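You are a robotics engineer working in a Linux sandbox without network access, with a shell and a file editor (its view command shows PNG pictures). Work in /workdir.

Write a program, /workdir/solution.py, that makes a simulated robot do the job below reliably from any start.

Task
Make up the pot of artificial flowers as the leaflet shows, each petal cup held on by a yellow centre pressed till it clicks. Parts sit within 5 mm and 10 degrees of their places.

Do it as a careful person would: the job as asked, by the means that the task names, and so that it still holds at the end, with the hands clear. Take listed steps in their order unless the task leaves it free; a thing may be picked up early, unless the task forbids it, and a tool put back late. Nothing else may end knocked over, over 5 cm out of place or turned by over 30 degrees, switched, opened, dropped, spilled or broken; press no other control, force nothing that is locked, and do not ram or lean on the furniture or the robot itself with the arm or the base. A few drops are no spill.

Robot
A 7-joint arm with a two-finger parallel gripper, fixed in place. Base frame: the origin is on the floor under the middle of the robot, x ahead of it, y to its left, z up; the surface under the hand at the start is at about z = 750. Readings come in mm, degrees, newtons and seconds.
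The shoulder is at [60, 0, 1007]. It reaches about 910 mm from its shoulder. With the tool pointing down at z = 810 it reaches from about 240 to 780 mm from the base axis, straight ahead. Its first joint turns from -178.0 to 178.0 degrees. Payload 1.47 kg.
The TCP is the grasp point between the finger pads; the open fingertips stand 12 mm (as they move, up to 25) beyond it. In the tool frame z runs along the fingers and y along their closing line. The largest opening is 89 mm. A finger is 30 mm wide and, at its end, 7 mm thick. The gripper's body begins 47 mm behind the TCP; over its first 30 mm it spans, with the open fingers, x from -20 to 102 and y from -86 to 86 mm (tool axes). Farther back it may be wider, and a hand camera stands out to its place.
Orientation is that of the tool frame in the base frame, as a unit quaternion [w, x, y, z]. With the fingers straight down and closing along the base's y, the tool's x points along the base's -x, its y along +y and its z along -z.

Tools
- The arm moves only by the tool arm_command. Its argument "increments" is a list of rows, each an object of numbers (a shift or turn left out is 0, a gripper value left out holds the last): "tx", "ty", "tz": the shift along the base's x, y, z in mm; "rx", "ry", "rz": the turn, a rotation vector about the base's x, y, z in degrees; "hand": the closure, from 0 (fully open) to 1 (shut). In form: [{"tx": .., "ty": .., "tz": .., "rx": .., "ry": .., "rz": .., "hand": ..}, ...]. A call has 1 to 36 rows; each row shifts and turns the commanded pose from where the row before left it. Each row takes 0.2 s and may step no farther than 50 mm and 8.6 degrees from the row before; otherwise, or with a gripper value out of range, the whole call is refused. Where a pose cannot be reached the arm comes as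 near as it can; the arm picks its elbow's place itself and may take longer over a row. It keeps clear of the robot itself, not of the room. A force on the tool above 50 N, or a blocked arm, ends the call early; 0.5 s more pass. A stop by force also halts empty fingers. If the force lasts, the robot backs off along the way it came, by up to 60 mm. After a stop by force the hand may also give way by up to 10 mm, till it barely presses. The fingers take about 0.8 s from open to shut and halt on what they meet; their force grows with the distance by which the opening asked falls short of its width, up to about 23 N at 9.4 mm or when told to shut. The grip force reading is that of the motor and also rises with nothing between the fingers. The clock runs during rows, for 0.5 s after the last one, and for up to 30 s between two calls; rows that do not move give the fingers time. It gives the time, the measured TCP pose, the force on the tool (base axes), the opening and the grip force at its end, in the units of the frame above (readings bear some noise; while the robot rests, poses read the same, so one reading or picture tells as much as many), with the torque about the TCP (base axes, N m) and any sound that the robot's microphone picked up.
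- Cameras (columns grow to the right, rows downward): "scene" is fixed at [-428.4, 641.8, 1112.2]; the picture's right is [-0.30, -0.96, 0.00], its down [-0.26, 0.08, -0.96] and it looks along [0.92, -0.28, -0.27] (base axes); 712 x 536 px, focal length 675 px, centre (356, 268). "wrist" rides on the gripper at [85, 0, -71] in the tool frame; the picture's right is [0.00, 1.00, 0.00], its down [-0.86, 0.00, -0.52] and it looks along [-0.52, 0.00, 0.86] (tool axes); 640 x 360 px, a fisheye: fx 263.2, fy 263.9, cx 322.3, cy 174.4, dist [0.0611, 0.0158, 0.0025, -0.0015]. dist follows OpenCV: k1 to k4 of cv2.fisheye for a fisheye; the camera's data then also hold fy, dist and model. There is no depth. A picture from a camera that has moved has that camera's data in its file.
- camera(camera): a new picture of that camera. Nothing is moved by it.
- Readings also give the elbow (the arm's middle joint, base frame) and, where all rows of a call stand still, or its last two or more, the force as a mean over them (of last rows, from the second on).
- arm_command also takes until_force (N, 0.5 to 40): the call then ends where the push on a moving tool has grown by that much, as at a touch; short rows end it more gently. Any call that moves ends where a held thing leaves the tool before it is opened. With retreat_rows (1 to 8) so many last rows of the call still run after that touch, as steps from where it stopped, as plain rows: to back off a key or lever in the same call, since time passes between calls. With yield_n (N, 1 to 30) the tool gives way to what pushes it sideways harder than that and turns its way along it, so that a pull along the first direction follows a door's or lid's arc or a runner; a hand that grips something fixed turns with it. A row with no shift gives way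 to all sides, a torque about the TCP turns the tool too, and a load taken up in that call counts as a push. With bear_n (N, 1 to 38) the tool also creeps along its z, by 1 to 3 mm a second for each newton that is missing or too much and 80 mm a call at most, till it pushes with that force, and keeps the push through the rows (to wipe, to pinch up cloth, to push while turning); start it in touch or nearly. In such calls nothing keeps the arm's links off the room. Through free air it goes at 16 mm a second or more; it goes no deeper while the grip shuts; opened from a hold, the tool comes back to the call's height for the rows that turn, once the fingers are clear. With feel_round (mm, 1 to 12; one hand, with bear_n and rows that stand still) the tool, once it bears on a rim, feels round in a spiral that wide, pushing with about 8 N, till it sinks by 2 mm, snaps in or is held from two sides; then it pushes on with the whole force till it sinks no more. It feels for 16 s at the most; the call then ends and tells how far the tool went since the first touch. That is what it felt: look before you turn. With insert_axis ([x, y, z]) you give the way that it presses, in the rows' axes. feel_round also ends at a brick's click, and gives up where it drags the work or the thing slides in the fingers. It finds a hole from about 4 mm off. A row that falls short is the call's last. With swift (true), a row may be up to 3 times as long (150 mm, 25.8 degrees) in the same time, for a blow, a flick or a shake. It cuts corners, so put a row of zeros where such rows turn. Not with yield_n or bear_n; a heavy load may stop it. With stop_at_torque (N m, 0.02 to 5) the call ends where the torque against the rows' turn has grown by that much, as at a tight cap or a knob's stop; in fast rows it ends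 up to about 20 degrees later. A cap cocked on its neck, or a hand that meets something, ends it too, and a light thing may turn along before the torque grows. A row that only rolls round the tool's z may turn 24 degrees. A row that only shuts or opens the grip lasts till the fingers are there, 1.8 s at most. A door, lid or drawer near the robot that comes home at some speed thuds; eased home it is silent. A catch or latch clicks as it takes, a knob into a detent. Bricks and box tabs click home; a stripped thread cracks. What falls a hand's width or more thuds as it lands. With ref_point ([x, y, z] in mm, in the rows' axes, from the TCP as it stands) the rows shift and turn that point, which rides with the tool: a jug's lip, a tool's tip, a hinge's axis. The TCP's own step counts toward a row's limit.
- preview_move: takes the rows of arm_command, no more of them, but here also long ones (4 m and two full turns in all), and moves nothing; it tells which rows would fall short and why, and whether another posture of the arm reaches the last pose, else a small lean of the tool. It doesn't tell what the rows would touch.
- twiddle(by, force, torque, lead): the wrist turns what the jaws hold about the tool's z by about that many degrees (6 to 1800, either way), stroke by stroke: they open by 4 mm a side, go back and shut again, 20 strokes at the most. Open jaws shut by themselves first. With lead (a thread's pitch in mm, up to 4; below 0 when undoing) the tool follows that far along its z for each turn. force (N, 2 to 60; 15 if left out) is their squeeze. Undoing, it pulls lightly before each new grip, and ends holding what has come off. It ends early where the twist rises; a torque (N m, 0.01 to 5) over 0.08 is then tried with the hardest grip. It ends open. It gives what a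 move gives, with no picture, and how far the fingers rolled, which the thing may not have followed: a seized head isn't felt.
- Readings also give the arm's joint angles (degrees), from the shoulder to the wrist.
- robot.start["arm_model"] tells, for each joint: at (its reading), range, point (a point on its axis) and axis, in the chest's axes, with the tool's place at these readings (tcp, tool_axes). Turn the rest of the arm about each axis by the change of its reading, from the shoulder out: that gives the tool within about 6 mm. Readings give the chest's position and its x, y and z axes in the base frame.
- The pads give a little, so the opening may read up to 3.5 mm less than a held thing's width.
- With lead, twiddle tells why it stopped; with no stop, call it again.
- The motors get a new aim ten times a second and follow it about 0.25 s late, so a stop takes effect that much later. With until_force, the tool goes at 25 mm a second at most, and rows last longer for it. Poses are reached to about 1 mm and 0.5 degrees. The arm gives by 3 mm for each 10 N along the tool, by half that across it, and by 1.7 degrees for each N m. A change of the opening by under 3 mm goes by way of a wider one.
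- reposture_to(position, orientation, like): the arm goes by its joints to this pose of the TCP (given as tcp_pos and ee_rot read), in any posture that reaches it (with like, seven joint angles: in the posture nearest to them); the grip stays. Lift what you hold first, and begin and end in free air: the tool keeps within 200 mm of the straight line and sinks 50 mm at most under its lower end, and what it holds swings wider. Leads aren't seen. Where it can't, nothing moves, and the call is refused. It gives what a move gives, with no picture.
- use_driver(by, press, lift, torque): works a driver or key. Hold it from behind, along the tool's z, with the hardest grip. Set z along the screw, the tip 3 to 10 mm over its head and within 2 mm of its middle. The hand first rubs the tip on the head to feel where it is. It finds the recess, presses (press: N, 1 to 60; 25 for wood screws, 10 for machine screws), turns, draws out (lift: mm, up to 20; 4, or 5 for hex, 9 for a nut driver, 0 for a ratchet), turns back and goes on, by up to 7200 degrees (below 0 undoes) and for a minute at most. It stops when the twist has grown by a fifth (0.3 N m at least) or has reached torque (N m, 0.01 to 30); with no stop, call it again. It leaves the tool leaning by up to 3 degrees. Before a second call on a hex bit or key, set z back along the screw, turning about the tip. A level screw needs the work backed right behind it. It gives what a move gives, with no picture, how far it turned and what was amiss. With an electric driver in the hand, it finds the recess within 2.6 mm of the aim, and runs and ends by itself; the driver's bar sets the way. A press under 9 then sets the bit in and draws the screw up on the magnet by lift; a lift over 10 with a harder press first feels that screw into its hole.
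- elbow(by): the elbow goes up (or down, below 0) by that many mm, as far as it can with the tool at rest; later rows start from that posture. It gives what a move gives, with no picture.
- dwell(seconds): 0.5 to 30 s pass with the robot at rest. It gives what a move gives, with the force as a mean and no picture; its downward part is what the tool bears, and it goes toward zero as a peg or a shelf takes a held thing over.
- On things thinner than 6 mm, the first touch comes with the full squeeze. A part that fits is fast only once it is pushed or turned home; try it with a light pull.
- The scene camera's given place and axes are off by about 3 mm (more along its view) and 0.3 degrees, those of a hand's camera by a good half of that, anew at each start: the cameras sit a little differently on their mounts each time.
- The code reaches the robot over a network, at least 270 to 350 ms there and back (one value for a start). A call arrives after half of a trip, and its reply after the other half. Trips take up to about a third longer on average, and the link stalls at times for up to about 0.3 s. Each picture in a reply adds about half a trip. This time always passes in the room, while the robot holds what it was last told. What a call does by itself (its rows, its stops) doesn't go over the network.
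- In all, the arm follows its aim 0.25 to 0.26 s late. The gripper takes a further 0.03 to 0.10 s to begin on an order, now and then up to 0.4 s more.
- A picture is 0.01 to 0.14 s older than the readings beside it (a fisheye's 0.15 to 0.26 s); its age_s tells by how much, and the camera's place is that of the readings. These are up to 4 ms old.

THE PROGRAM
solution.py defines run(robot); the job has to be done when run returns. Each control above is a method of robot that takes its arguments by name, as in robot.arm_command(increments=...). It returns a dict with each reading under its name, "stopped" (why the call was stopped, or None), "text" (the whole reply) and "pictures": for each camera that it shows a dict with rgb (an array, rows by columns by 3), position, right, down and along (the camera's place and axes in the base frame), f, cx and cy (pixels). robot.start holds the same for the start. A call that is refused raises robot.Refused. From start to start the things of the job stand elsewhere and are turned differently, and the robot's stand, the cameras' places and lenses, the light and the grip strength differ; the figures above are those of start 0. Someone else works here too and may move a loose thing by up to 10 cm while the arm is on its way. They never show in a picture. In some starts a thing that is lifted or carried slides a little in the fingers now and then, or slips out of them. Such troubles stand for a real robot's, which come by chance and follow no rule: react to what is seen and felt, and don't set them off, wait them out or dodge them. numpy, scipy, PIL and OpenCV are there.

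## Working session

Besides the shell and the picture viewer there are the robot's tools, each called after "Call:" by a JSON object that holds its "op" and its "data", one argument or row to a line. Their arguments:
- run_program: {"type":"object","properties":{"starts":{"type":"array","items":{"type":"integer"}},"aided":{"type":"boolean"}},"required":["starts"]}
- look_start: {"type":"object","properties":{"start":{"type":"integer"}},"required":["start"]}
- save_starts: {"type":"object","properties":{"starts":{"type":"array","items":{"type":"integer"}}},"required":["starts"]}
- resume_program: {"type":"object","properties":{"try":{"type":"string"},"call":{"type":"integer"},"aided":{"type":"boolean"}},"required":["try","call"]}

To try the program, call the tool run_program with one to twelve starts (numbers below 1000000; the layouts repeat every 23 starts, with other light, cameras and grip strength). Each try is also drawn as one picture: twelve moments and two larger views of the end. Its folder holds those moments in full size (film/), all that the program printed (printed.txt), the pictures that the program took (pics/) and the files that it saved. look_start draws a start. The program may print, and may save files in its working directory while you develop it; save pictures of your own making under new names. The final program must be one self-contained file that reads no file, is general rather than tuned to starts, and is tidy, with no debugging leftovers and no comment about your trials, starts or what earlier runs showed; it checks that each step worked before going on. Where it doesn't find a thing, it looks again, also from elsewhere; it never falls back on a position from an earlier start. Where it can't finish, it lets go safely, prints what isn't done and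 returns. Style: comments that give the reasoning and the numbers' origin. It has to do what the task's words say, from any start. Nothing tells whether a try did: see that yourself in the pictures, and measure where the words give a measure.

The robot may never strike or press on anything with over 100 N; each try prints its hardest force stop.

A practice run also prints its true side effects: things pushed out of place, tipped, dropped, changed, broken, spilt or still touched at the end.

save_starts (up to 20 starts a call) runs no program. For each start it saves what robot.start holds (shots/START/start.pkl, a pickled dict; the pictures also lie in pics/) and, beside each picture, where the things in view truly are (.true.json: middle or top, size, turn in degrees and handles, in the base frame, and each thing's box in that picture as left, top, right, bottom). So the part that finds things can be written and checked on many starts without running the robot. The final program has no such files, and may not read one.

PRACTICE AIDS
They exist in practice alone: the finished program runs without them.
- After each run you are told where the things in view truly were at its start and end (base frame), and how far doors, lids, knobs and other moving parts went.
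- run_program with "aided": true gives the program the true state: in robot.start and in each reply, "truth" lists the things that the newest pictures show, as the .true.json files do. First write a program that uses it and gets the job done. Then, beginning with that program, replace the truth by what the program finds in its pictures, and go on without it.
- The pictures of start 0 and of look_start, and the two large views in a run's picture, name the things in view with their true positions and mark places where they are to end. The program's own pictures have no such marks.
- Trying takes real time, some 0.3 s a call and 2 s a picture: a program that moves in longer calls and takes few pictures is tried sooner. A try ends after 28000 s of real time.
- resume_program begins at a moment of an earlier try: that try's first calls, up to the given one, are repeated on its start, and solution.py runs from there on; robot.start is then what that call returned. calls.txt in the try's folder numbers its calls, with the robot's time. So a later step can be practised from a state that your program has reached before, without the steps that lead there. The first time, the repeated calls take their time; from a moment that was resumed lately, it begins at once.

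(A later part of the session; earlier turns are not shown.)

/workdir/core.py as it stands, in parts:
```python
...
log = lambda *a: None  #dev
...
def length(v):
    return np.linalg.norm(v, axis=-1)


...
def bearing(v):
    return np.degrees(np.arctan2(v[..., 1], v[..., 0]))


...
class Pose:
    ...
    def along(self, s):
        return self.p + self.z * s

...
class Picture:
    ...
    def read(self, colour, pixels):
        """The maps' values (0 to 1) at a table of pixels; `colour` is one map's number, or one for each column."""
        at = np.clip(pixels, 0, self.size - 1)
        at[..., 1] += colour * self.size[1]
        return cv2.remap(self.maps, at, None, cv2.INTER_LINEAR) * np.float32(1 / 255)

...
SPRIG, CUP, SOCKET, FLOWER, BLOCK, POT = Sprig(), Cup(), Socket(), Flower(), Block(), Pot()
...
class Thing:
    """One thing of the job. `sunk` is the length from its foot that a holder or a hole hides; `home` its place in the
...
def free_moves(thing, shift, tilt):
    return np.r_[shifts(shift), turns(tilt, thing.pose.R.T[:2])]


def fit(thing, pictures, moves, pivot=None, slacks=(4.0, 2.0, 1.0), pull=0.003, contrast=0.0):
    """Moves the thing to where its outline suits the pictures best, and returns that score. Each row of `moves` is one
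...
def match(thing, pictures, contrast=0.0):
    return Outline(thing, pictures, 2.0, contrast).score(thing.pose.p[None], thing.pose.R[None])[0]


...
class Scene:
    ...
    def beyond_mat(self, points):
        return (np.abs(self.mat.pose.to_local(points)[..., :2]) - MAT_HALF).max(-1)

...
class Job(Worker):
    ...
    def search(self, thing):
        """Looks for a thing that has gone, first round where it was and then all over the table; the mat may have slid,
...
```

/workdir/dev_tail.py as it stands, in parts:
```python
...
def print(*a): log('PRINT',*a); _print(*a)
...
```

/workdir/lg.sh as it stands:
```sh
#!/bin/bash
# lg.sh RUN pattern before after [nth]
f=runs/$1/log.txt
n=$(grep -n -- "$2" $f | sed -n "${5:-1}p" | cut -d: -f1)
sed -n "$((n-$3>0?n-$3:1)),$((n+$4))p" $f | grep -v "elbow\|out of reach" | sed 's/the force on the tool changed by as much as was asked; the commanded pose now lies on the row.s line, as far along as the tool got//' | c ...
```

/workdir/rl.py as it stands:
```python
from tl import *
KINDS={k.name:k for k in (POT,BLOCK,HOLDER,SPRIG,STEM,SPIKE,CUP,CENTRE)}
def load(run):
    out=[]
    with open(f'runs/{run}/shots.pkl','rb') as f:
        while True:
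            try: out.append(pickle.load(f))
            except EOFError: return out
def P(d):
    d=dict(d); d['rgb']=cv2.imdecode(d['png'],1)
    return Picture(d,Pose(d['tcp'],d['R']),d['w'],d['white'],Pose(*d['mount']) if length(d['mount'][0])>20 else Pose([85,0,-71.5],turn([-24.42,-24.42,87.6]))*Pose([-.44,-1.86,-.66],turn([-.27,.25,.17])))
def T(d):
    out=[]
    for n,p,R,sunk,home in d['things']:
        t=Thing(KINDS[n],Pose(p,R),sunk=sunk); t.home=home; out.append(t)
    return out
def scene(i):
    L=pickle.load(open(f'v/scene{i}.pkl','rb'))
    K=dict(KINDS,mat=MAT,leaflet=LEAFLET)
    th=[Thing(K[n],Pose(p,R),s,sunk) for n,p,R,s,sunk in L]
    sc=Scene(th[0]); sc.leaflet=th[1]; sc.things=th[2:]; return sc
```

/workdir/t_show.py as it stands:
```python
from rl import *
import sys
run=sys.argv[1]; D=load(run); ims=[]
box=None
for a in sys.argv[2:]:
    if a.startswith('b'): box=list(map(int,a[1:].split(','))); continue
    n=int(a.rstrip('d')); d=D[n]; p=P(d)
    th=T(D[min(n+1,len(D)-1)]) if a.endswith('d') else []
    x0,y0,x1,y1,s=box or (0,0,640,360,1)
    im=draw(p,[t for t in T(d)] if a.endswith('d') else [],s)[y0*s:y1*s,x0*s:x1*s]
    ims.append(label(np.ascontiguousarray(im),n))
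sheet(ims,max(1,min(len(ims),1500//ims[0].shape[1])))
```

View /workdir/v/a.png

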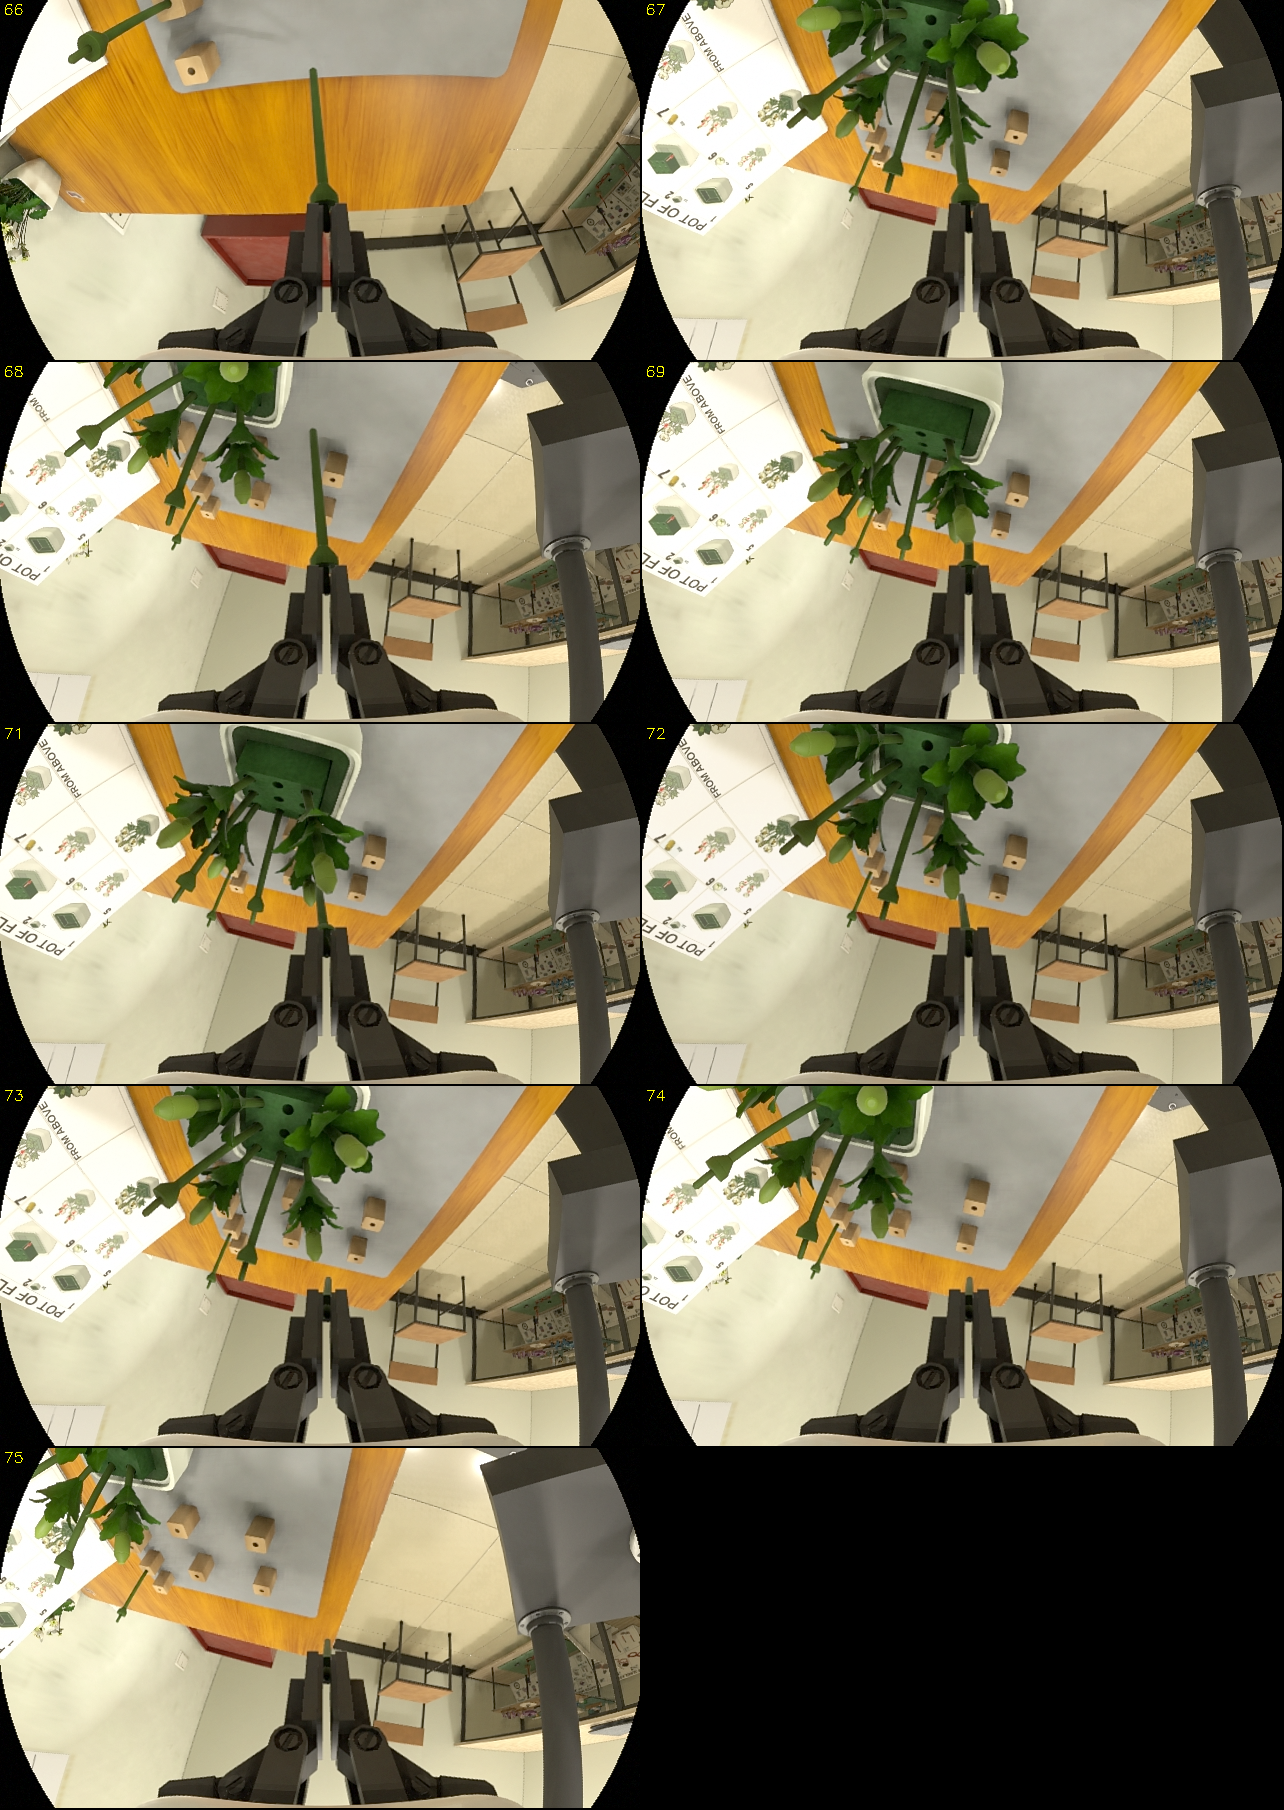

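```bash
cd /workdir && python - <<'E'
from rl import *
D=load('028_start46')
for n in range(63,78): d=D[n]; print(n,d['call'],'w %.1f'%d['w'],np.round(d['tcp']),'tool z',np.round(d['R'][:,2],2))
E
ls runs/028_start46; grep -n "" runs/028_start52/log.txt | sed -n '/p100 /,$p' | grep -v "track\|out of reach\| stem <\|check <" | cut -d: -f2- | cut -c1-190 | sed -n '1,8p;38,120p'
```

```text
63 224 w 25.6 [276. 675. 939.] tool z [-0.07  0.21 -0.97]
64 227 w 27.7 [292. 684. 927.] tool z [-0.17  0.22 -0.96]
65 234 w 4.7 [256. 693. 932.] tool z [-0.17  0.21 -0.96]
66 237 w 4.5 [183. 643. 933.] tool z [-0.17  0.22 -0.96]
67 240 w 4.5 [376. 372. 972.] tool z [-0.29  0.45 -0.85]
68 244 w 4.5 [326. 347. 972.] tool z [-0.29  0.45 -0.85]
69 246 w 4.5 [377. 372. 971.] tool z [-0.29  0.45 -0.85]
70 248 w 4.5 [ 393.  472. 1040.] tool z [ 0.16  0.2  -0.97]
71 251 w 4.5 [376. 371. 970.] tool z [-0.28  0.45 -0.85]
72 257 w 4.5 [374. 372. 968.] tool z [-0.29  0.45 -0.85]
73 265 w 4.5 [376. 371. 970.] tool z [-0.29  0.45 -0.85]
74 272 w 4.5 [325. 350. 962.] tool z [-0.29  0.45 -0.85]
75 274 w 4.5 [252. 300. 961.] tool z [-0.29  0.45 -0.85]
76 306 w 13.0 [101. 493. 892.] tool z [ 0.    0.2  -0.98]
77 308 w 13.0 [102. 501. 892.] tool z [ 0.16 -0.03 -0.99]
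calls.txt
film
film.png
log.txt
pics
printed.txt
shots.pkl
solution.py
c327 p100 inspect <cup [311.1 175.2 762.0] t0.0 b14 s0.60> moved [-0.7 0.8 0.0] scores (0.53 0.50)
c327 p100 fetch <cup [311.1 175.2 762.0] t0.0 b14 s0.60> cost 3.33 0.65 (2.77)
c330 p101 pregrasp <cup [311.1 175.2 762.0] t0.0 b14 s0.60> scores (0.53 0.50 0.49)
c333 p101 grasp (17 0 0 10 14) width 47.00 force [-8.1 -6.8 9.9] err [-4.1 -2.3 1.5]
c335 p102 held <cup [311.6 176.2 786.8] t0.3 b-126 s0.34> foot [-0.9 -1.0 -0.9] turn 0.27 (0.34 0.35) shows 0.34
c340 p104    >> (heard: thud stopped in row 11: the held thing left the tool; the commanded pose is now the measured one)
c340 p104 PRINT Setback: it slipped out of the fingers.
c347 p107 search <cup [493.1 345.1 770.0] t0.0 b75 s0.56>
c434 p129 held <centre [634.4 200.6 795.8] t0.1 b-103 s0.78> foot [-0.3 -0.4 -0.3] turn 0.12 (0.78 0.76) shows 0.78
c438 p131 held <centre [356.5 438.2 968.6] t19.1 b132 s0.76> foot [0.1 -0.3 0.1] turn 0.43 (0.76 0.73) shows 0.76
c445 p131    >> (heard: snap stopped in row 22: the force on the tool changed by as much as was asked; the commanded pose now lies on the row's line, as far along as the tool got)
c445 p131 push flower centre foot [-1.7 0.3 1.1] force [1.8 -0.1 -2.0] True (heard: snap)
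c449 p132 == flower centre (-1 0)
c453 p134 inspect <centre [547.6 137.8 770.5] t0.0 b0 s0.99> moved [-0.6 -0.0 0.0] scores (0.99 0.99)
c453 p134 fetch <centre [547.6 137.8 770.5] t0.0 b0 s0.99> cost 1.78 1.48 (9.11 0.29)
c456 p135 pregrasp <centre [547.6 137.8 770.5] t0.0 b0 s0.99> scores (0.99 0.99 0.98)
c460 p135 grasp (20 -15 -8 3.50 14) width 12.40 force [0.6 0.5 0.6] err [0.3 0.4 0.2]
c462 p136 held <centre [547.7 137.2 796.2] t0.3 b92 s0.83> foot [-0.1 0.5 -0.2] turn 0.29 (0.83 0.76) shows 0.83
c466 p138 held <centre [357.9 340.8 968.3] t18.7 b-133 s0.67> foot [0.4 0.5 0.4] turn 0.20 (0.67 0.69) shows 0.67
c476 p138    >> (heard: snap stopped in row 24: the force on the tool changed by as much as was asked; the commanded pose now lies on the row's line, as far along as the tool got)
c476 p138 push flower centre foot [-0.7 0.5 0.7] force [-0.1 -0.5 -0.9] True (heard: snap)
c480 p139 == flower centre (0 -1)
c484 p141 speckle 1.58
c484 p141 inspect <centre [682.6 194.2 759.0] t90.0 b-46 s0.81> moved [-0.0 -0.1 -1.0] scores (0.81 0.80)
c484 p141 fetch <centre [682.6 194.2 759.0] t90.0 b-46 s0.81> cost inf 1.13 (8.94)
c484 p141 shift 13.78 39
c488 p142 pregrasp <centre [682.6 194.2 759.0] t90.0 b-46 s0.81> scores (0.81 0.80 0.81)
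c492 p142 grasp (12 -120 -11.50 4 14) width 12.50 force [-1.0 1.2 -0.5] err [0.2 0.2 0.6]
c497 p142 put down flower centre [417.6 173.9 776.4] 125.00 at [-0.3 0.5 -3.3] True
c506 p144 speckle 1.19
c506 p144 inspect <centre [414.5 177.0 764.1] t90.0 b133 s0.96> moved [4.0 -4.2 -5.1] scores (0.94 0.96)
c512 p146 speckle 0.21
c512 p146 inspect <centre [414.7 176.7 764.1] t90.0 b133 s0.94> moved [0.2 -0.4 0.0] scores (0.93 0.89)
c512 p146 fetch <centre [414.7 176.7 764.1] t90.0 b133 s0.94> cost inf 1.13 (8.96)
c512 p146 shift 4.80 39
c516 p147 pregrasp <centre [414.7 176.7 764.1] t90.0 b133 s0.94> scores (0.93 0.89 0.97)
c520 p147 grasp (20 28 -11.50 4 14) width 12.20 force [0.0 1.1 0.0] err [0.5 -0.1 0.1]
c524 p147 PRINT Setback: it slipped out of the fingers.
c531 p150 search <centre [469.9 172.6 770.5] t0.0 b0 s0.96>
c531 p150 stock
c531 p150 == flower centre (0 -1)
c535 p152 inspect <centre [470.4 172.6 770.5] t0.0 b0 s0.99> moved [0.5 -0.0 0.0] scores (0.98 0.99)
c535 p152 fetch <centre [470.4 172.6 770.5] t0.0 b0 s0.99> cost 1.43 1.13 (0.29)
c538 p153 pregrasp <centre [470.4 172.6 770.5] t0.0 b0 s0.99> scores (0.98 0.99 0.96)
c545 p153 grasp (20 -15 -8 3.50 14) width 12.60 force [0.0 0.9 -0.5] err [-0.4 -0.2 -0.7]
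c547 p154 held <centre [470.2 172.3 796.1] t0.4 b-113 s0.83> foot [-0.1 -0.3 -0.0] turn 0.31 (0.83 0.83) shows 0.83
c548 p154    >> (heard: thud stopped in row 17: the held thing left the tool; the commanded pose is now the measured one)
c548 p154 PRINT Setback: it slipped out of the fingers.
c554 p157 search <centre [496.7 306.1 764.1] t90.0 b167 s0.58>
c554 p157 stock
c554 p157 == flower centre (0 -1)
c559 p159 speckle -0.89
c559 p159 inspect <centre [495.2 306.2 764.1] t90.0 b-9 s0.94> moved [-1.5 0.1 0.0] scores (0.85 0.94)
c559 p159 fetch <centre [495.2 306.2 764.1] t90.0 b-9 s0.94> cost inf 1.13 (12.22)
c559 p159 shift 18.28 39
c562 p160 pregrasp <centre [495.2 306.2 764.1] t90.0 b-9 s0.94> scores (0.85 0.94 0.95)
c564 p160 grasp (12 -90 0 4.50 14) width 12.40 force [0.1 -0.7 -1.3] err [-0.8 -0.4 1.6]
c568 p160 put down flower centre [530.4 160.5 763.5] 90.00 at [-0.2 0.6 -0.2] True
c577 p162 speckle 0.94
c577 p162 inspect <centre [529.9 148.9 764.1] t90.0 b-94 s0.91> moved [0.5 0.9 0.6] scores (0.91 0.89)
c577 p162 fetch <centre [529.9 148.9 764.1] t90.0 b-94 s0.91> cost inf 1.13 (9.00)
c577 p162 shift 4.13 39
c581 p163 pregrasp <centre [529.9 148.9 764.1] t90.0 b-94 s0.91> scores (0.91 0.89 0.92)
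c586 p163 grasp (20 28 -11.50 4 14) width 12.00 force [0.6 0.2 -0.3] err [0.2 -0.3 -0.1]
c590 p163 put down flower centre [487.3 105.4 759.5] 0.00 at [1.0 0.2 -1.6] True
c597 p165 inspect <centre [488.6 105.6 770.5] t0.0 b0 s0.98> moved [1.3 0.3 -1.5] scores (0.98 0.98)
c597 p165 fetch <centre [488.6 105.6 770.5] t0.0 b0 s0.98> cost 1.43 1.13 (0.30)
c600 p166 pregrasp <centre [488.6 105.6 770.5] t0.0 b0 s0.98> scores (0.98 0.98 0.98)
c603 p166 grasp (20 -15 -8 3.50 14) width 11.90 force [0.3 0.1 0.1] err [0.5 0.3 -0.6]
c605 p167 held <centre [489.0 105.5 796.4] t0.7 b-6 s0.78> foot [-0.0 0.2 -0.0] turn 0.32 (0.78 0.75) shows 0.78
c606 p167    >> (stopped in row 11: the held thing left the tool; the commanded pose is now the measured one)
c606 p167 PRINT Setback: it slipped out of the fingers.
c613 p170 search <centre [477.0 181.9 764.1] t90.0 b38 s0.97>
c613 p170 stock
c613 p170 == flower centre (0 -1)
c617 p172 speckle -0.07
c617 p172 inspect <centre [476.7 182.4 764.1] t90.0 b-142 s0.91> moved [-0.3 0.4 0.0] scores (0.82 0.96)
c617 p172 fetch <centre [476.7 182.4 764.1] t90.0 b-142 s0.91> cost inf 1.13 (9.40)
c617 p172 shift 12.65 39
c620 p173 pregrasp <centre [476.7 182.4 764.1] t90.0 b-142 s0.91> scores (0.82 0.96 0.96)
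c621 p173 met (20 35 -11.50 4 8) [1.4 1.4 -1.6] [0.5 -0.3 0.7]
c622 p173 PRINT Setback: a finger met something on its way to the flower centre.
c622 p173 == flower centre (0 -1)
c626 p175 speckle 1.40
c626 p175 inspect <centre [476.3 182.1 764.1] t90.0 b-142 s0.94> moved [-0.3 -0.1 0.0] scores (0.97 0.89)
c626 p175 fetch <centre [476.3 182.1 764.1] t90.0 b-142 s0.94> cost inf 1.13 (8.81)
c626 p175 shift 14.88 39
c629 p176 pregrasp <centre [476.3 182.1 764.1] t90.0 b-142 s0.94> scores (0.97 0.89 0.98)
c633 p176 grasp (12 90 0 4.50 14) width 12.30 force [-0.1 -0.3 -0.3] err [0.3 0.3 0.1]
c637 p176 put down flower centre [394.5 232.8 763.5] 90.00 at [-0.1 0.1 0.6] True
c645 p178 speckle 1.92
```

```bash
cd /workdir && ls runs | cut -c1-3 | uniq -c | tail -8 | tr '\n' ' '; python - <<'E'
import glob,re,numpy as np
for d in sorted(glob.glob('runs/02[2-48]_*')):
    try: L=open(d+'/log.txt').read().splitlines()
    except: continue
    hold=None
    for l in L:
        m=re.search(r'grasp (\(.*?\)) width (\S+) force \[(.*?)\] err \[(.*?)\]',l)
        if m:
            hold=m[1]; f=np.linalg.norm([float(x) for x in m[3].split()])
            if f>4: print(d[5:],'GRASPF',l[:110])
        m=re.search(r'held <(\S+) .*foot \[(.*?)\] turn (\S+) (\(.*?\)) shows (\S+)',l)
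        if m:
            v=np.array([float(x) for x in m[2].split()])
            if np.linalg.norm(v)>4.5: print(d[5:],l.split(' held')[0],m[1],hold,v,m[3],m[4],m[5])
        if 'slipped' in l: print(d[5:],l.split(' PRINT')[0],'SLIP',hold)
E
```

```text
      1 021       1 022       8 023      12 024       3 025       3 026      12 027      12 028 022_start7 c172 p33 sprig (95 95 9 5 14) [-0.6 -0.1 12.3] 7.88 (0.73 0.82) 0.00
022_start7 c245 p46 sprig (95 45 7 7 14) [-0.4 -0.8  5.1] 2.50 (0.83 0.92) 0.97
022_start7 c382 p70 stem (110 0 0 12 14) [-30.6  -1.   -1.3] 18.29 (0.39 0.56) 0.47
022_start7 c385 p71 stem (110 0 0 12 14) [-37.3  -1.1  -5. ] 20.81 (0.50 0.69) 0.41
022_start7 c399 p74 stem (110 0 0 12 14) [-34.7  -0.2  -4.3] 18.82 (0.43 0.60) 0.49
022_start7 c402 p75 stem (110 0 0 12 14) [-34.3  -0.2  -4.6] 18.31 (0.46 0.61) 0.44
022_start7 c496 p93 SLIP (20 0 0 3 14)
022_start7 c890 p163 spike (155 0 0 9 14) [-8.4 -0.1  0. ] 3.21 (0.70 0.70) 0.50
022_start7 c893 p164 spike (155 0 0 9 14) [-34.5   0.   -1.8] 14.07 (0.45 0.64) 0.44
023_start3 c48 p16 SLIP (28 0 0 6 14)
023_start6 c639 p190 SLIP (20 0 0 3 14)
023_start7 c106 p32 sprig (96 45 9 6 14) [-4.   0.2  3.1] 2.95 (0.79 0.79) 0.78
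023_start9 GRASPF c180 p50 grasp (62 -77 13 5 14) width 5.90 force [-4.9 -3.8 0.5] err [-3.5 -0.9 -0.9]
023_start9 c181 p50 SLIP (62 -77 13 5 14)
023_start9 GRASPF c194 p54 grasp (62 -77 13 5 14) width 18.60 force [-5.2 -7.9 2.8] err [-2.5 -2.9 -1.3]
023_start9 c538 p157 spike (155 0 0 9 14) [-4.9 -0.1  0.2] 2.03 (0.45 0.46) 0.34
024_start11 c321 p93 cup (17 -10 0 10 14) [3.7 0.7 3.3] 12.13 (0.35 0.46) 0.46
024_start13 c77 p25 SLIP (96 55 9 6 8)
024_start13 c112 p36 sprig (96 65 9 6 14) [-2.2  0.3  4.6] 3.01 (0.83 0.83) 0.81
024_start18 c480 p136 SLIP (20 -15 -8 3.50 14)
024_start4 c71 p25 sprig (96 55 9 6 14) [-2.7 -0.9  3.6] 2.75 (0.83 0.83) 0.79
024_start4 c202 p57 stem (110 0 0 12 14) [ 0.1 -0.1  4.8] 0.11 (0.49 0.55) 0.46
028_start46 c53 p20 block (28 0 0 6 14) [-0.2  0.1  5.8] 0.54 (0.59 0.75) 0.75
028_start46 c234 p65 stem (110 15 0 12 14) [ 3.1 -5.4 -0.5] 2.71 (0.21 0.21) 0.10
028_start46 c237 p66 stem (110 15 0 12 14) [ 31.2  -8.2 -14.2] 18.34 (0.43 0.65) 0.77
028_start46 c272 p74 stem (110 15 0 12 14) [-18.4   6.2   5.7] 10.12 (0.08 0.15) 0.15
028_start46 c274 p75 stem (110 15 0 12 14) [-30.1   5.4   8.5] 15.92 (0.06 0.14) 0.13
028_start47 c72 p25 SLIP (96 45 9 6 14)
028_start50 c67 p25 sprig (96 55 9 6 14) [-3.3 -0.8  4.4] 3.39 (0.83 0.83) 0.80
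028_start51 c43 p17 SLIP (28 0 0 6 14)
028_start52 c116 p39 sprig (96 45 9 6 14) [-6.9 -1.1  6.5] 5.64 (0.81 0.82) 0.78
028_start52 GRASPF c333 p101 grasp (17 0 0 10 14) width 47.00 force [-8.1 -6.8 9.9] err [-4.1 -2.3 1.5]
028_start52 c340 p104 SLIP (17 0 0 10 14)
028_start52 c524 p147 SLIP (20 28 -11.50 4 14)
028_start52 c548 p154 SLIP (20 -15 -8 3.50 14)
028_start52 c606 p167 SLIP (20 -15 -8 3.50 14)
028_start62 GRASPF c343 p103 grasp (17 0 0 10 14) width 47.90 force [-4.1 -3.4 7.4] err [-0.8 -0.6 1.7]
028_start66 c104 p33 sprig (96 45 9 6 14) [-15.   -1.5  13.9] 12.02 (0.32 0.80) 0.76
028_start66 c129 p38 SLIP (36 -77 11 4 14)
028_start66 GRASPF c399 p109 grasp (17 -20 0 10 14) width 48.00 force [-1.9 -8.6 6.6] err [0.3 -2.9 1.3]
```

```bash
cd /workdir && W=170 ./lg.sh 028_start66 "c399 p109" 3 3; echo; W=170 ./lg.sh 028_start62 "c343 p103" 3 3; echo; W=170 ./lg.sh 028_start54 "travel: rep" 4 3;  echo; W=170 ./lg.sh 028_start54 "travel: rep" 6 5 2; python t_show.py 028_start66 109 110 >/dev/null; cp v/a.png v/b.png;  python t_show.py 028_start52 101 102; python - <<'E'
import cv2,numpy as np
cv2.imwrite('/workdir/v/a.png',np.vstack([cv2.imread('/workdir/v/b.png'),cv2.imread('/workdir/v/a.png')]))
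E
```

```text
c394 p108 inspect <cup [356.0 354.7 770.0] t0.0 b22 s0.52> moved [0.2 0.1 0.0] scores (0.53 0.48)
c394 p108 fetch <cup [356.0 354.7 770.0] t0.0 b22 s0.52> cost 5.18 0.65 (4.47)
c397 p109 pregrasp <cup [356.0 354.7 770.0] t0.0 b22 s0.52> scores (0.53 0.48 0.59)
c399 p109 grasp (17 -20 0 10 14) width 48.00 force [-1.9 -8.6 6.6] err [0.3 -2.9 1.3]
c401 p110 held <cup [353.1 354.5 794.3] t0.3 b-54 s0.47> foot [0.2 -0.9 0.1] turn 0.22 (0.47 0.40) shows 0.47
c409 p113 held <cup [373.8 411.3 968.0] t18.9 b-44 s0.40> foot [-0.2 0.0 -0.3] turn 0.14 (0.40 0.39) shows 0.40
c409 p113 stem <stem [349.6 436.3 868.5] t18.1 b-45 s0.88> tip moved [-0.9 1.4 0.5] (0.96 0.97 0.00)

c337 p102 inspect <cup [394.1 169.5 762.0] t0.0 b4 s0.58> moved [-0.9 0.1 0.0] scores (0.59 0.58)
c337 p102 fetch <cup [394.1 169.5 762.0] t0.0 b4 s0.58> cost 3.22 0.65 (2.63)
c340 p103 pregrasp <cup [394.1 169.5 762.0] t0.0 b4 s0.58> scores (0.59 0.58 0.68)
c343 p103 grasp (17 0 0 10 14) width 47.90 force [-4.1 -3.4 7.4] err [-0.8 -0.6 1.7]
c345 p104 held <cup [396.9 170.6 786.5] t0.3 b-168 s0.54> foot [-0.2 2.3 -0.3] turn 0.14 (0.54 0.48) shows 0.54
c351 p107 held <cup [450.2 428.9 968.5] t19.3 b-30 s0.45> foot [-0.2 0.6 -0.3] turn 0.08 (0.45 0.45) shows 0.45
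c351 p107 stem <stem [420.0 445.9 868.2] t18.8 b-31 s0.90> tip moved [-0.6 -0.2 -0.1] (0.98 0.98 0.99)

c473 p123 push flower centre foot [0.1 -1.5 1.1] force [0.2 -0.3 -1.1] True (heard: snap)
c477 p124 check <centre [348.8 473.6 930.9] t19.5 b48 s0.77> [1.1 0.2 -0.3]
c477 p124 == flower centre (0 1)
c478 p124 travel: reposture True [607.5 308.7 827.4] [607.3 310.5 1001.7] (22.40 60.40 12.30 18.10 2.30 112.40 -30.50)
c485 p126 inspect <centre [607.3 341.6 770.5] t0.0 b0 s0.99> moved [-0.7 0.0 0.0] scores (0.95 0.98)
c485 p126 fetch <centre [607.3 341.6 770.5] t0.0 b0 s0.99> cost 1.45 1.15 (0.29 0.31 9.83)

c538 p140 shift 7.98 39
c541 p141 pregrasp <centre [380.9 97.1 756.1] t90.0 b-136 s0.88> scores (0.77 0.91 0.88)
c545 p141 grasp (20 35 -11.50 4 14) width 12.30 force [-0.3 -0.7 0.3] err [-0.2 -0.4 0.2]
c551 p141 put down flower centre [483.7 256.0 759.5] 0.00 at [-0.7 -1.0 -0.3] True
c556 p141 travel: reposture True [463.4 242.9 833.3] [460.1 237.9 830.7] (174.70 -42.40 -147.20 90.70 -176.50 -52.80 -126.40)
c563 p143 inspect <centre [482.7 254.8 770.5] t0.0 b0 s0.99> moved [-1.0 -1.2 -1.5] scores (0.98 0.99)
c563 p143 fetch <centre [482.7 254.8 770.5] t0.0 b0 s0.99> cost 1.44 1.14 (0.30)
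c566 p144 pregrasp <centre [482.7 254.8 770.5] t0.0 b0 s0.99> scores (0.98 0.99 0.95)
c571 p144 grasp (20 -15 -8 3.50 14) width 12.40 force [0.0 -0.7 0.1] err [0.1 0.2 -0.2]
```

View /workdir/v/a.png

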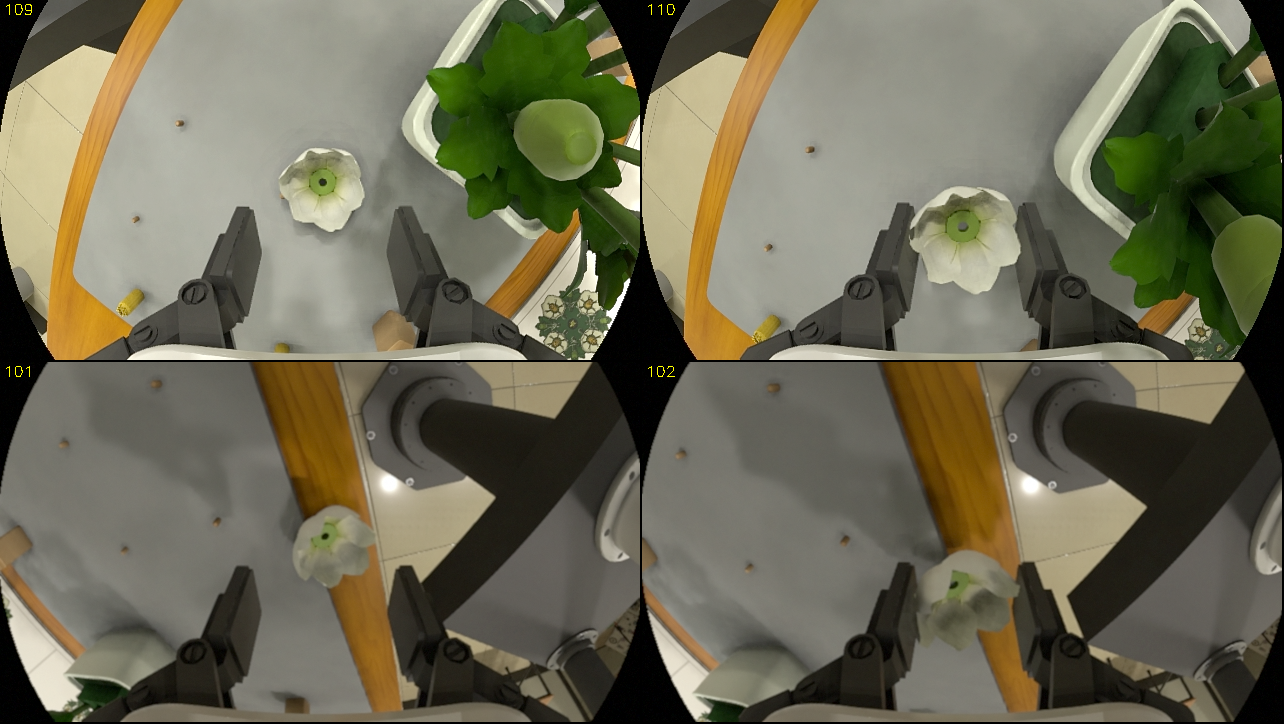

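```bash
cd /workdir && cat > t_cupt.py <<'E'
from rl import *
import glob,re,sys
def f(t): return '%s t%.0f b%.0f s%.2f'%(np.round(t.pose.along(12),1),t.tilt,bearing(t.pose.z),t.score)
for d in sorted(glob.glob('runs/028_*')+glob.glob('runs/024_*')):
    run=d[5:]; i=int(run.split('start')[1])%23; L=open(d+'/log.txt').read().splitlines(); D=None
    for l in L:
        m=re.match(r'c\d+ p(\d+) inspect <cup \[(.*?)\] t(\S+)',l)
        if not m: continue
        n=int(m[1]); mid=np.array(m[2].split(),float); sc=scene(i); edge=sc.beyond_mat(mid)
        if edge<-22 and float(m[3])<1 and n%5: continue
        D=D or load(run); V=[P(D[n-1]),P(D[n])]
        t=min([t for t in T(D[min(n+1,len(D)-1)]) if t.kind is CUP],key=lambda t:length(t.middle-mid))
        s0=match(t,V); fr=Thing(CUP,t.pose); fit(fr,V,free_moves(fr,3,8))
        print(run[2:],n,'edge %.0f'%edge,'used',np.round(mid),'t',m[3],'%.2f'%s0,'| free',f(fr))
E
python t_cupt.py
```

```text
4_start1 81 edge -95 used [ 444. -246.  774.] t 1.4 0.56 | free [ 443.9 -246.5  773.9] t0 b-127 s0.53
4_start1 105 edge -13 used [273. -93. 770.] t 0.0 0.49 | free [273.  -92.5 772.4] t2 b5 s0.51
4_start11 77 edge -4 used [422.  88. 770.] t 0.0 0.53 | free [422.6  88.5 772.9] t4 b-7 s0.54
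4_start11 85 edge -134 used [434. 260. 774.] t 13.5 0.34 | free [433.9 259.5 774.2] t16 b-88 s0.36
4_start11 91 edge -135 used [435. 259. 774.] t 11.9 0.35 | free [435.1 259.  774.6] t12 b-111 s0.35
4_start11 107 edge 14 used [296. 188. 763.] t 9.2 0.55 | free [295.7 187.5 763.3] t9 b-129 s0.55
4_start12 78 edge -85 used [473. 188. 774.] t 5.4 0.53 | free [473.1 188.2 773.3] t5 b-126 s0.53
4_start12 99 edge -5 used [362. 142. 770.] t 0.0 0.56 | free [361.9 141.9 771.5] t7 b69 s0.58
4_start12 107 edge -138 used [405. 286. 774.] t 7.2 0.35 | free [405.1 286.3 774.9] t8 b-160 s0.35
4_start13 97 edge -26 used [326. 260. 775.] t 3.9 0.60 | free [326.1 260.  774.4] t4 b37 s0.59
4_start13 120 edge -100 used [463. 296. 770.] t 0.0 0.17 | free [420.6 386.9 775.5] t11 b-20 s0.66
4_start13 125 edge -41 used [360. 248. 770.] t 0.0 0.57 | free [360.2 247.7 771.3] t3 b71 s0.58
4_start14 75 edge -97 used [ 402. -141.  770.] t 0.0 0.57 | free [ 310.8 -159.6  769.5] t10 b0 s0.58
4_start14 80 edge -113 used [ 456. -266.  770.] t 0.0 0.48 | free [ 456.8 -265.9  772. ] t2 b-7 s0.49
4_start14 88 edge -5 used [ 310. -160.  771.] t 8.5 0.57 | free [ 309.8 -160.2  771.4] t9 b2 s0.56
4_start14 96 edge 13 used [ 291. -259.  764.] t 11.9 0.52 | free [ 291.4 -258.6  763.8] t12 b146 s0.52
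4_start14 104 edge -149 used [ 488. -126.  775.] t 4.0 0.50 | free [ 487.8 -126.   774. ] t4 b-65 s0.50
4_start14 110 edge 107 used [198. -70. 766.] t 41.6 0.00 | free [521.8 -49.2 925.9] t18 b146 s0.00
4_start14 123 edge -149 used [ 487. -126.  776.] t 2.6 0.54 | free [ 487.5 -125.9  774.6] t2 b-16 s0.53
4_start14 135 edge -148 used [ 488. -125.  770.] t 0.0 0.49 | free [ 488.  -125.8  773.3] t2 b-98 s0.52
4_start14 165 edge -147 used [ 489. -125.  770.] t 0.0 0.48 | free [ 488.3 -125.7  772.1] t1 b6 s0.50
4_start14 249 edge 96 used [ 733. -230.  767.] t 44.0 0.00 | free [ 539.7 -119.4  925.5] t18 b-118 s0.00
4_start17 84 edge -118 used [496. 194. 775.] t 4.3 0.41 | free [496.7 193.9 776. ] t5 b80 s0.40
4_start17 107 edge -63 used [487. 104. 774.] t 7.3 0.52 | free [487.3 104.1 774.1] t4 b-153 s0.51
4_start17 115 edge -25 used [398. 131. 770.] t 0.0 0.51 | free [398.1 131.3 771.5] t1 b95 s0.52
4_start17 131 edge -138 used [435. 254. 774.] t 11.4 0.40 | free [435.2 253.7 775. ] t14 b-115 s0.39
4_start18 75 edge -27 used [360. 241. 770.] t 0.0 0.56 | free [359.9 240.6 772. ] t2 b-171 s0.59
4_start18 83 edge -56 used [442. 198. 774.] t 2.4 0.52 | free [442.1 197.4 773.4] t2 b-154 s0.52
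4_start22 95 edge -35 used [ 337. -201.  770.] t 0.0 0.60 | free [ 337.2 -200.9  771.9] t3 b-131 s0.62
4_start22 119 edge -135 used [ 438. -194.  775.] t 2.4 0.34 | free [ 437.6 -194.3  777.3] t6 b76 s0.33
4_start32 80 edge -120 used [473. 200. 770.] t 0.0 0.53 | free [472.4 200.3 772.8] t1 b-6 s0.56
4_start32 88 edge -18 used [478.  56. 770.] t 0.0 0.53 | free [478.   55.3 772.8] t5 b-13 s0.56
4_start32 96 edge 10 used [384. 106. 763.] t 11.8 0.59 | free [383.5 106.  763.5] t13 b-99 s0.60
4_start32 104 edge -120 used [536. 168. 776.] t 4.6 0.45 | free [536.1 167.6 776. ] t3 b122 s0.43
4_start4 90 edge -49 used [508. 141. 770.] t 0.0 0.43 | free [507.7 141.  771.5] t3 b7 s0.45
4_start5 85 edge -69 used [396. 269. 770.] t 0.0 0.52 | free [396.  269.2 771.3] t1 b-174 s0.53
4_start5 93 edge -12 used [449. 135. 770.] t 0.0 0.57 | free [448.9 135.3 770.6] t6 b40 s0.57
4_start5 101 edge -146 used [504. 326. 774.] t 3.2 0.53 | free [503.6 326.1 773.4] t4 b138 s0.50
4_start5 104 edge -48 used [477. 159. 773.] t 17.0 0.56 | free [476.7 158.7 773.5] t19 b-45 s0.56
4_start8 91 edge -122 used [425. 263. 772.] t 7.1 0.39 | free [424.4 262.6 774.5] t6 b-103 s0.40
4_start8 115 edge -137 used [366. 320. 770.] t 0.0 0.36 | free [364.3 319.8 773.3] t2 b43 s0.37
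8_start46 130 edge -51 used [376. 268. 770.] t 0.0 0.54 | free [376.3 269.  770.6] t4 b21 s0.54
8_start47 110 edge -13 used [273. -92. 770.] t 0.0 0.56 | free [272.9 -92.2 770. ] t4 b23 s0.56
8_start48 102 edge 5 used [290. -81. 766.] t 32.9 0.59 | free [289.6 -81.7 765.5] t34 b-178 s0.60
8_start48 105 edge -34 used [ 379. -295.  770.] t 0.0 0.56 | free [ 379.2 -295.   770.3] t3 b14 s0.57
8_start49 100 edge -145 used [497. -67. 770.] t 0.0 0.50 | free [498.1 -66.8 772.4] t4 b5 s0.53
8_start50 110 edge -149 used [497. 289. 770.] t 0.0 0.52 | free [497.4 289.2 772.1] t3 b25 s0.55
8_start51 91 edge -12 used [448. 136. 770.] t 0.0 0.51 | free [448.3 136.2 770.2] t4 b92 s0.53
8_start51 115 edge -147 used [503. 326. 770.] t 0.0 0.43 | free [503.9 326.3 773.9] t2 b134 s0.47
8_start52 76 edge -15 used [427.  92. 770.] t 0.0 0.54 | free [427.3  91.7 770.3] t4 b2 s0.54
8_start52 100 edge 8 used [311. 175. 762.] t 0.0 0.52 | free [310.8 175.1 763.6] t12 b-159 s0.60
8_start53 80 edge -128 used [476. -83. 770.] t 0.0 0.51 | free [475.8 -83.1 771.1] t5 b-14 s0.54
8_start54 95 edge -42 used [322. 231. 770.] t 0.0 0.54 | free [322.  231.5 771.3] t4 b25 s0.56
8_start62 102 edge 15 used [394. 170. 762.] t 0.0 0.59 | free [394.5 169.8 762.2] t2 b25 s0.58
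8_start66 100 edge -31 used [284. 252. 770.] t 0.0 0.53 | free [284.7 252.2 770.4] t3 b18 s0.55
8_start67 85 edge -52 used [ 354. -260.  770.] t 0.0 0.47 | free [ 354.2 -260.4  770.2] t2 b64 s0.46
```

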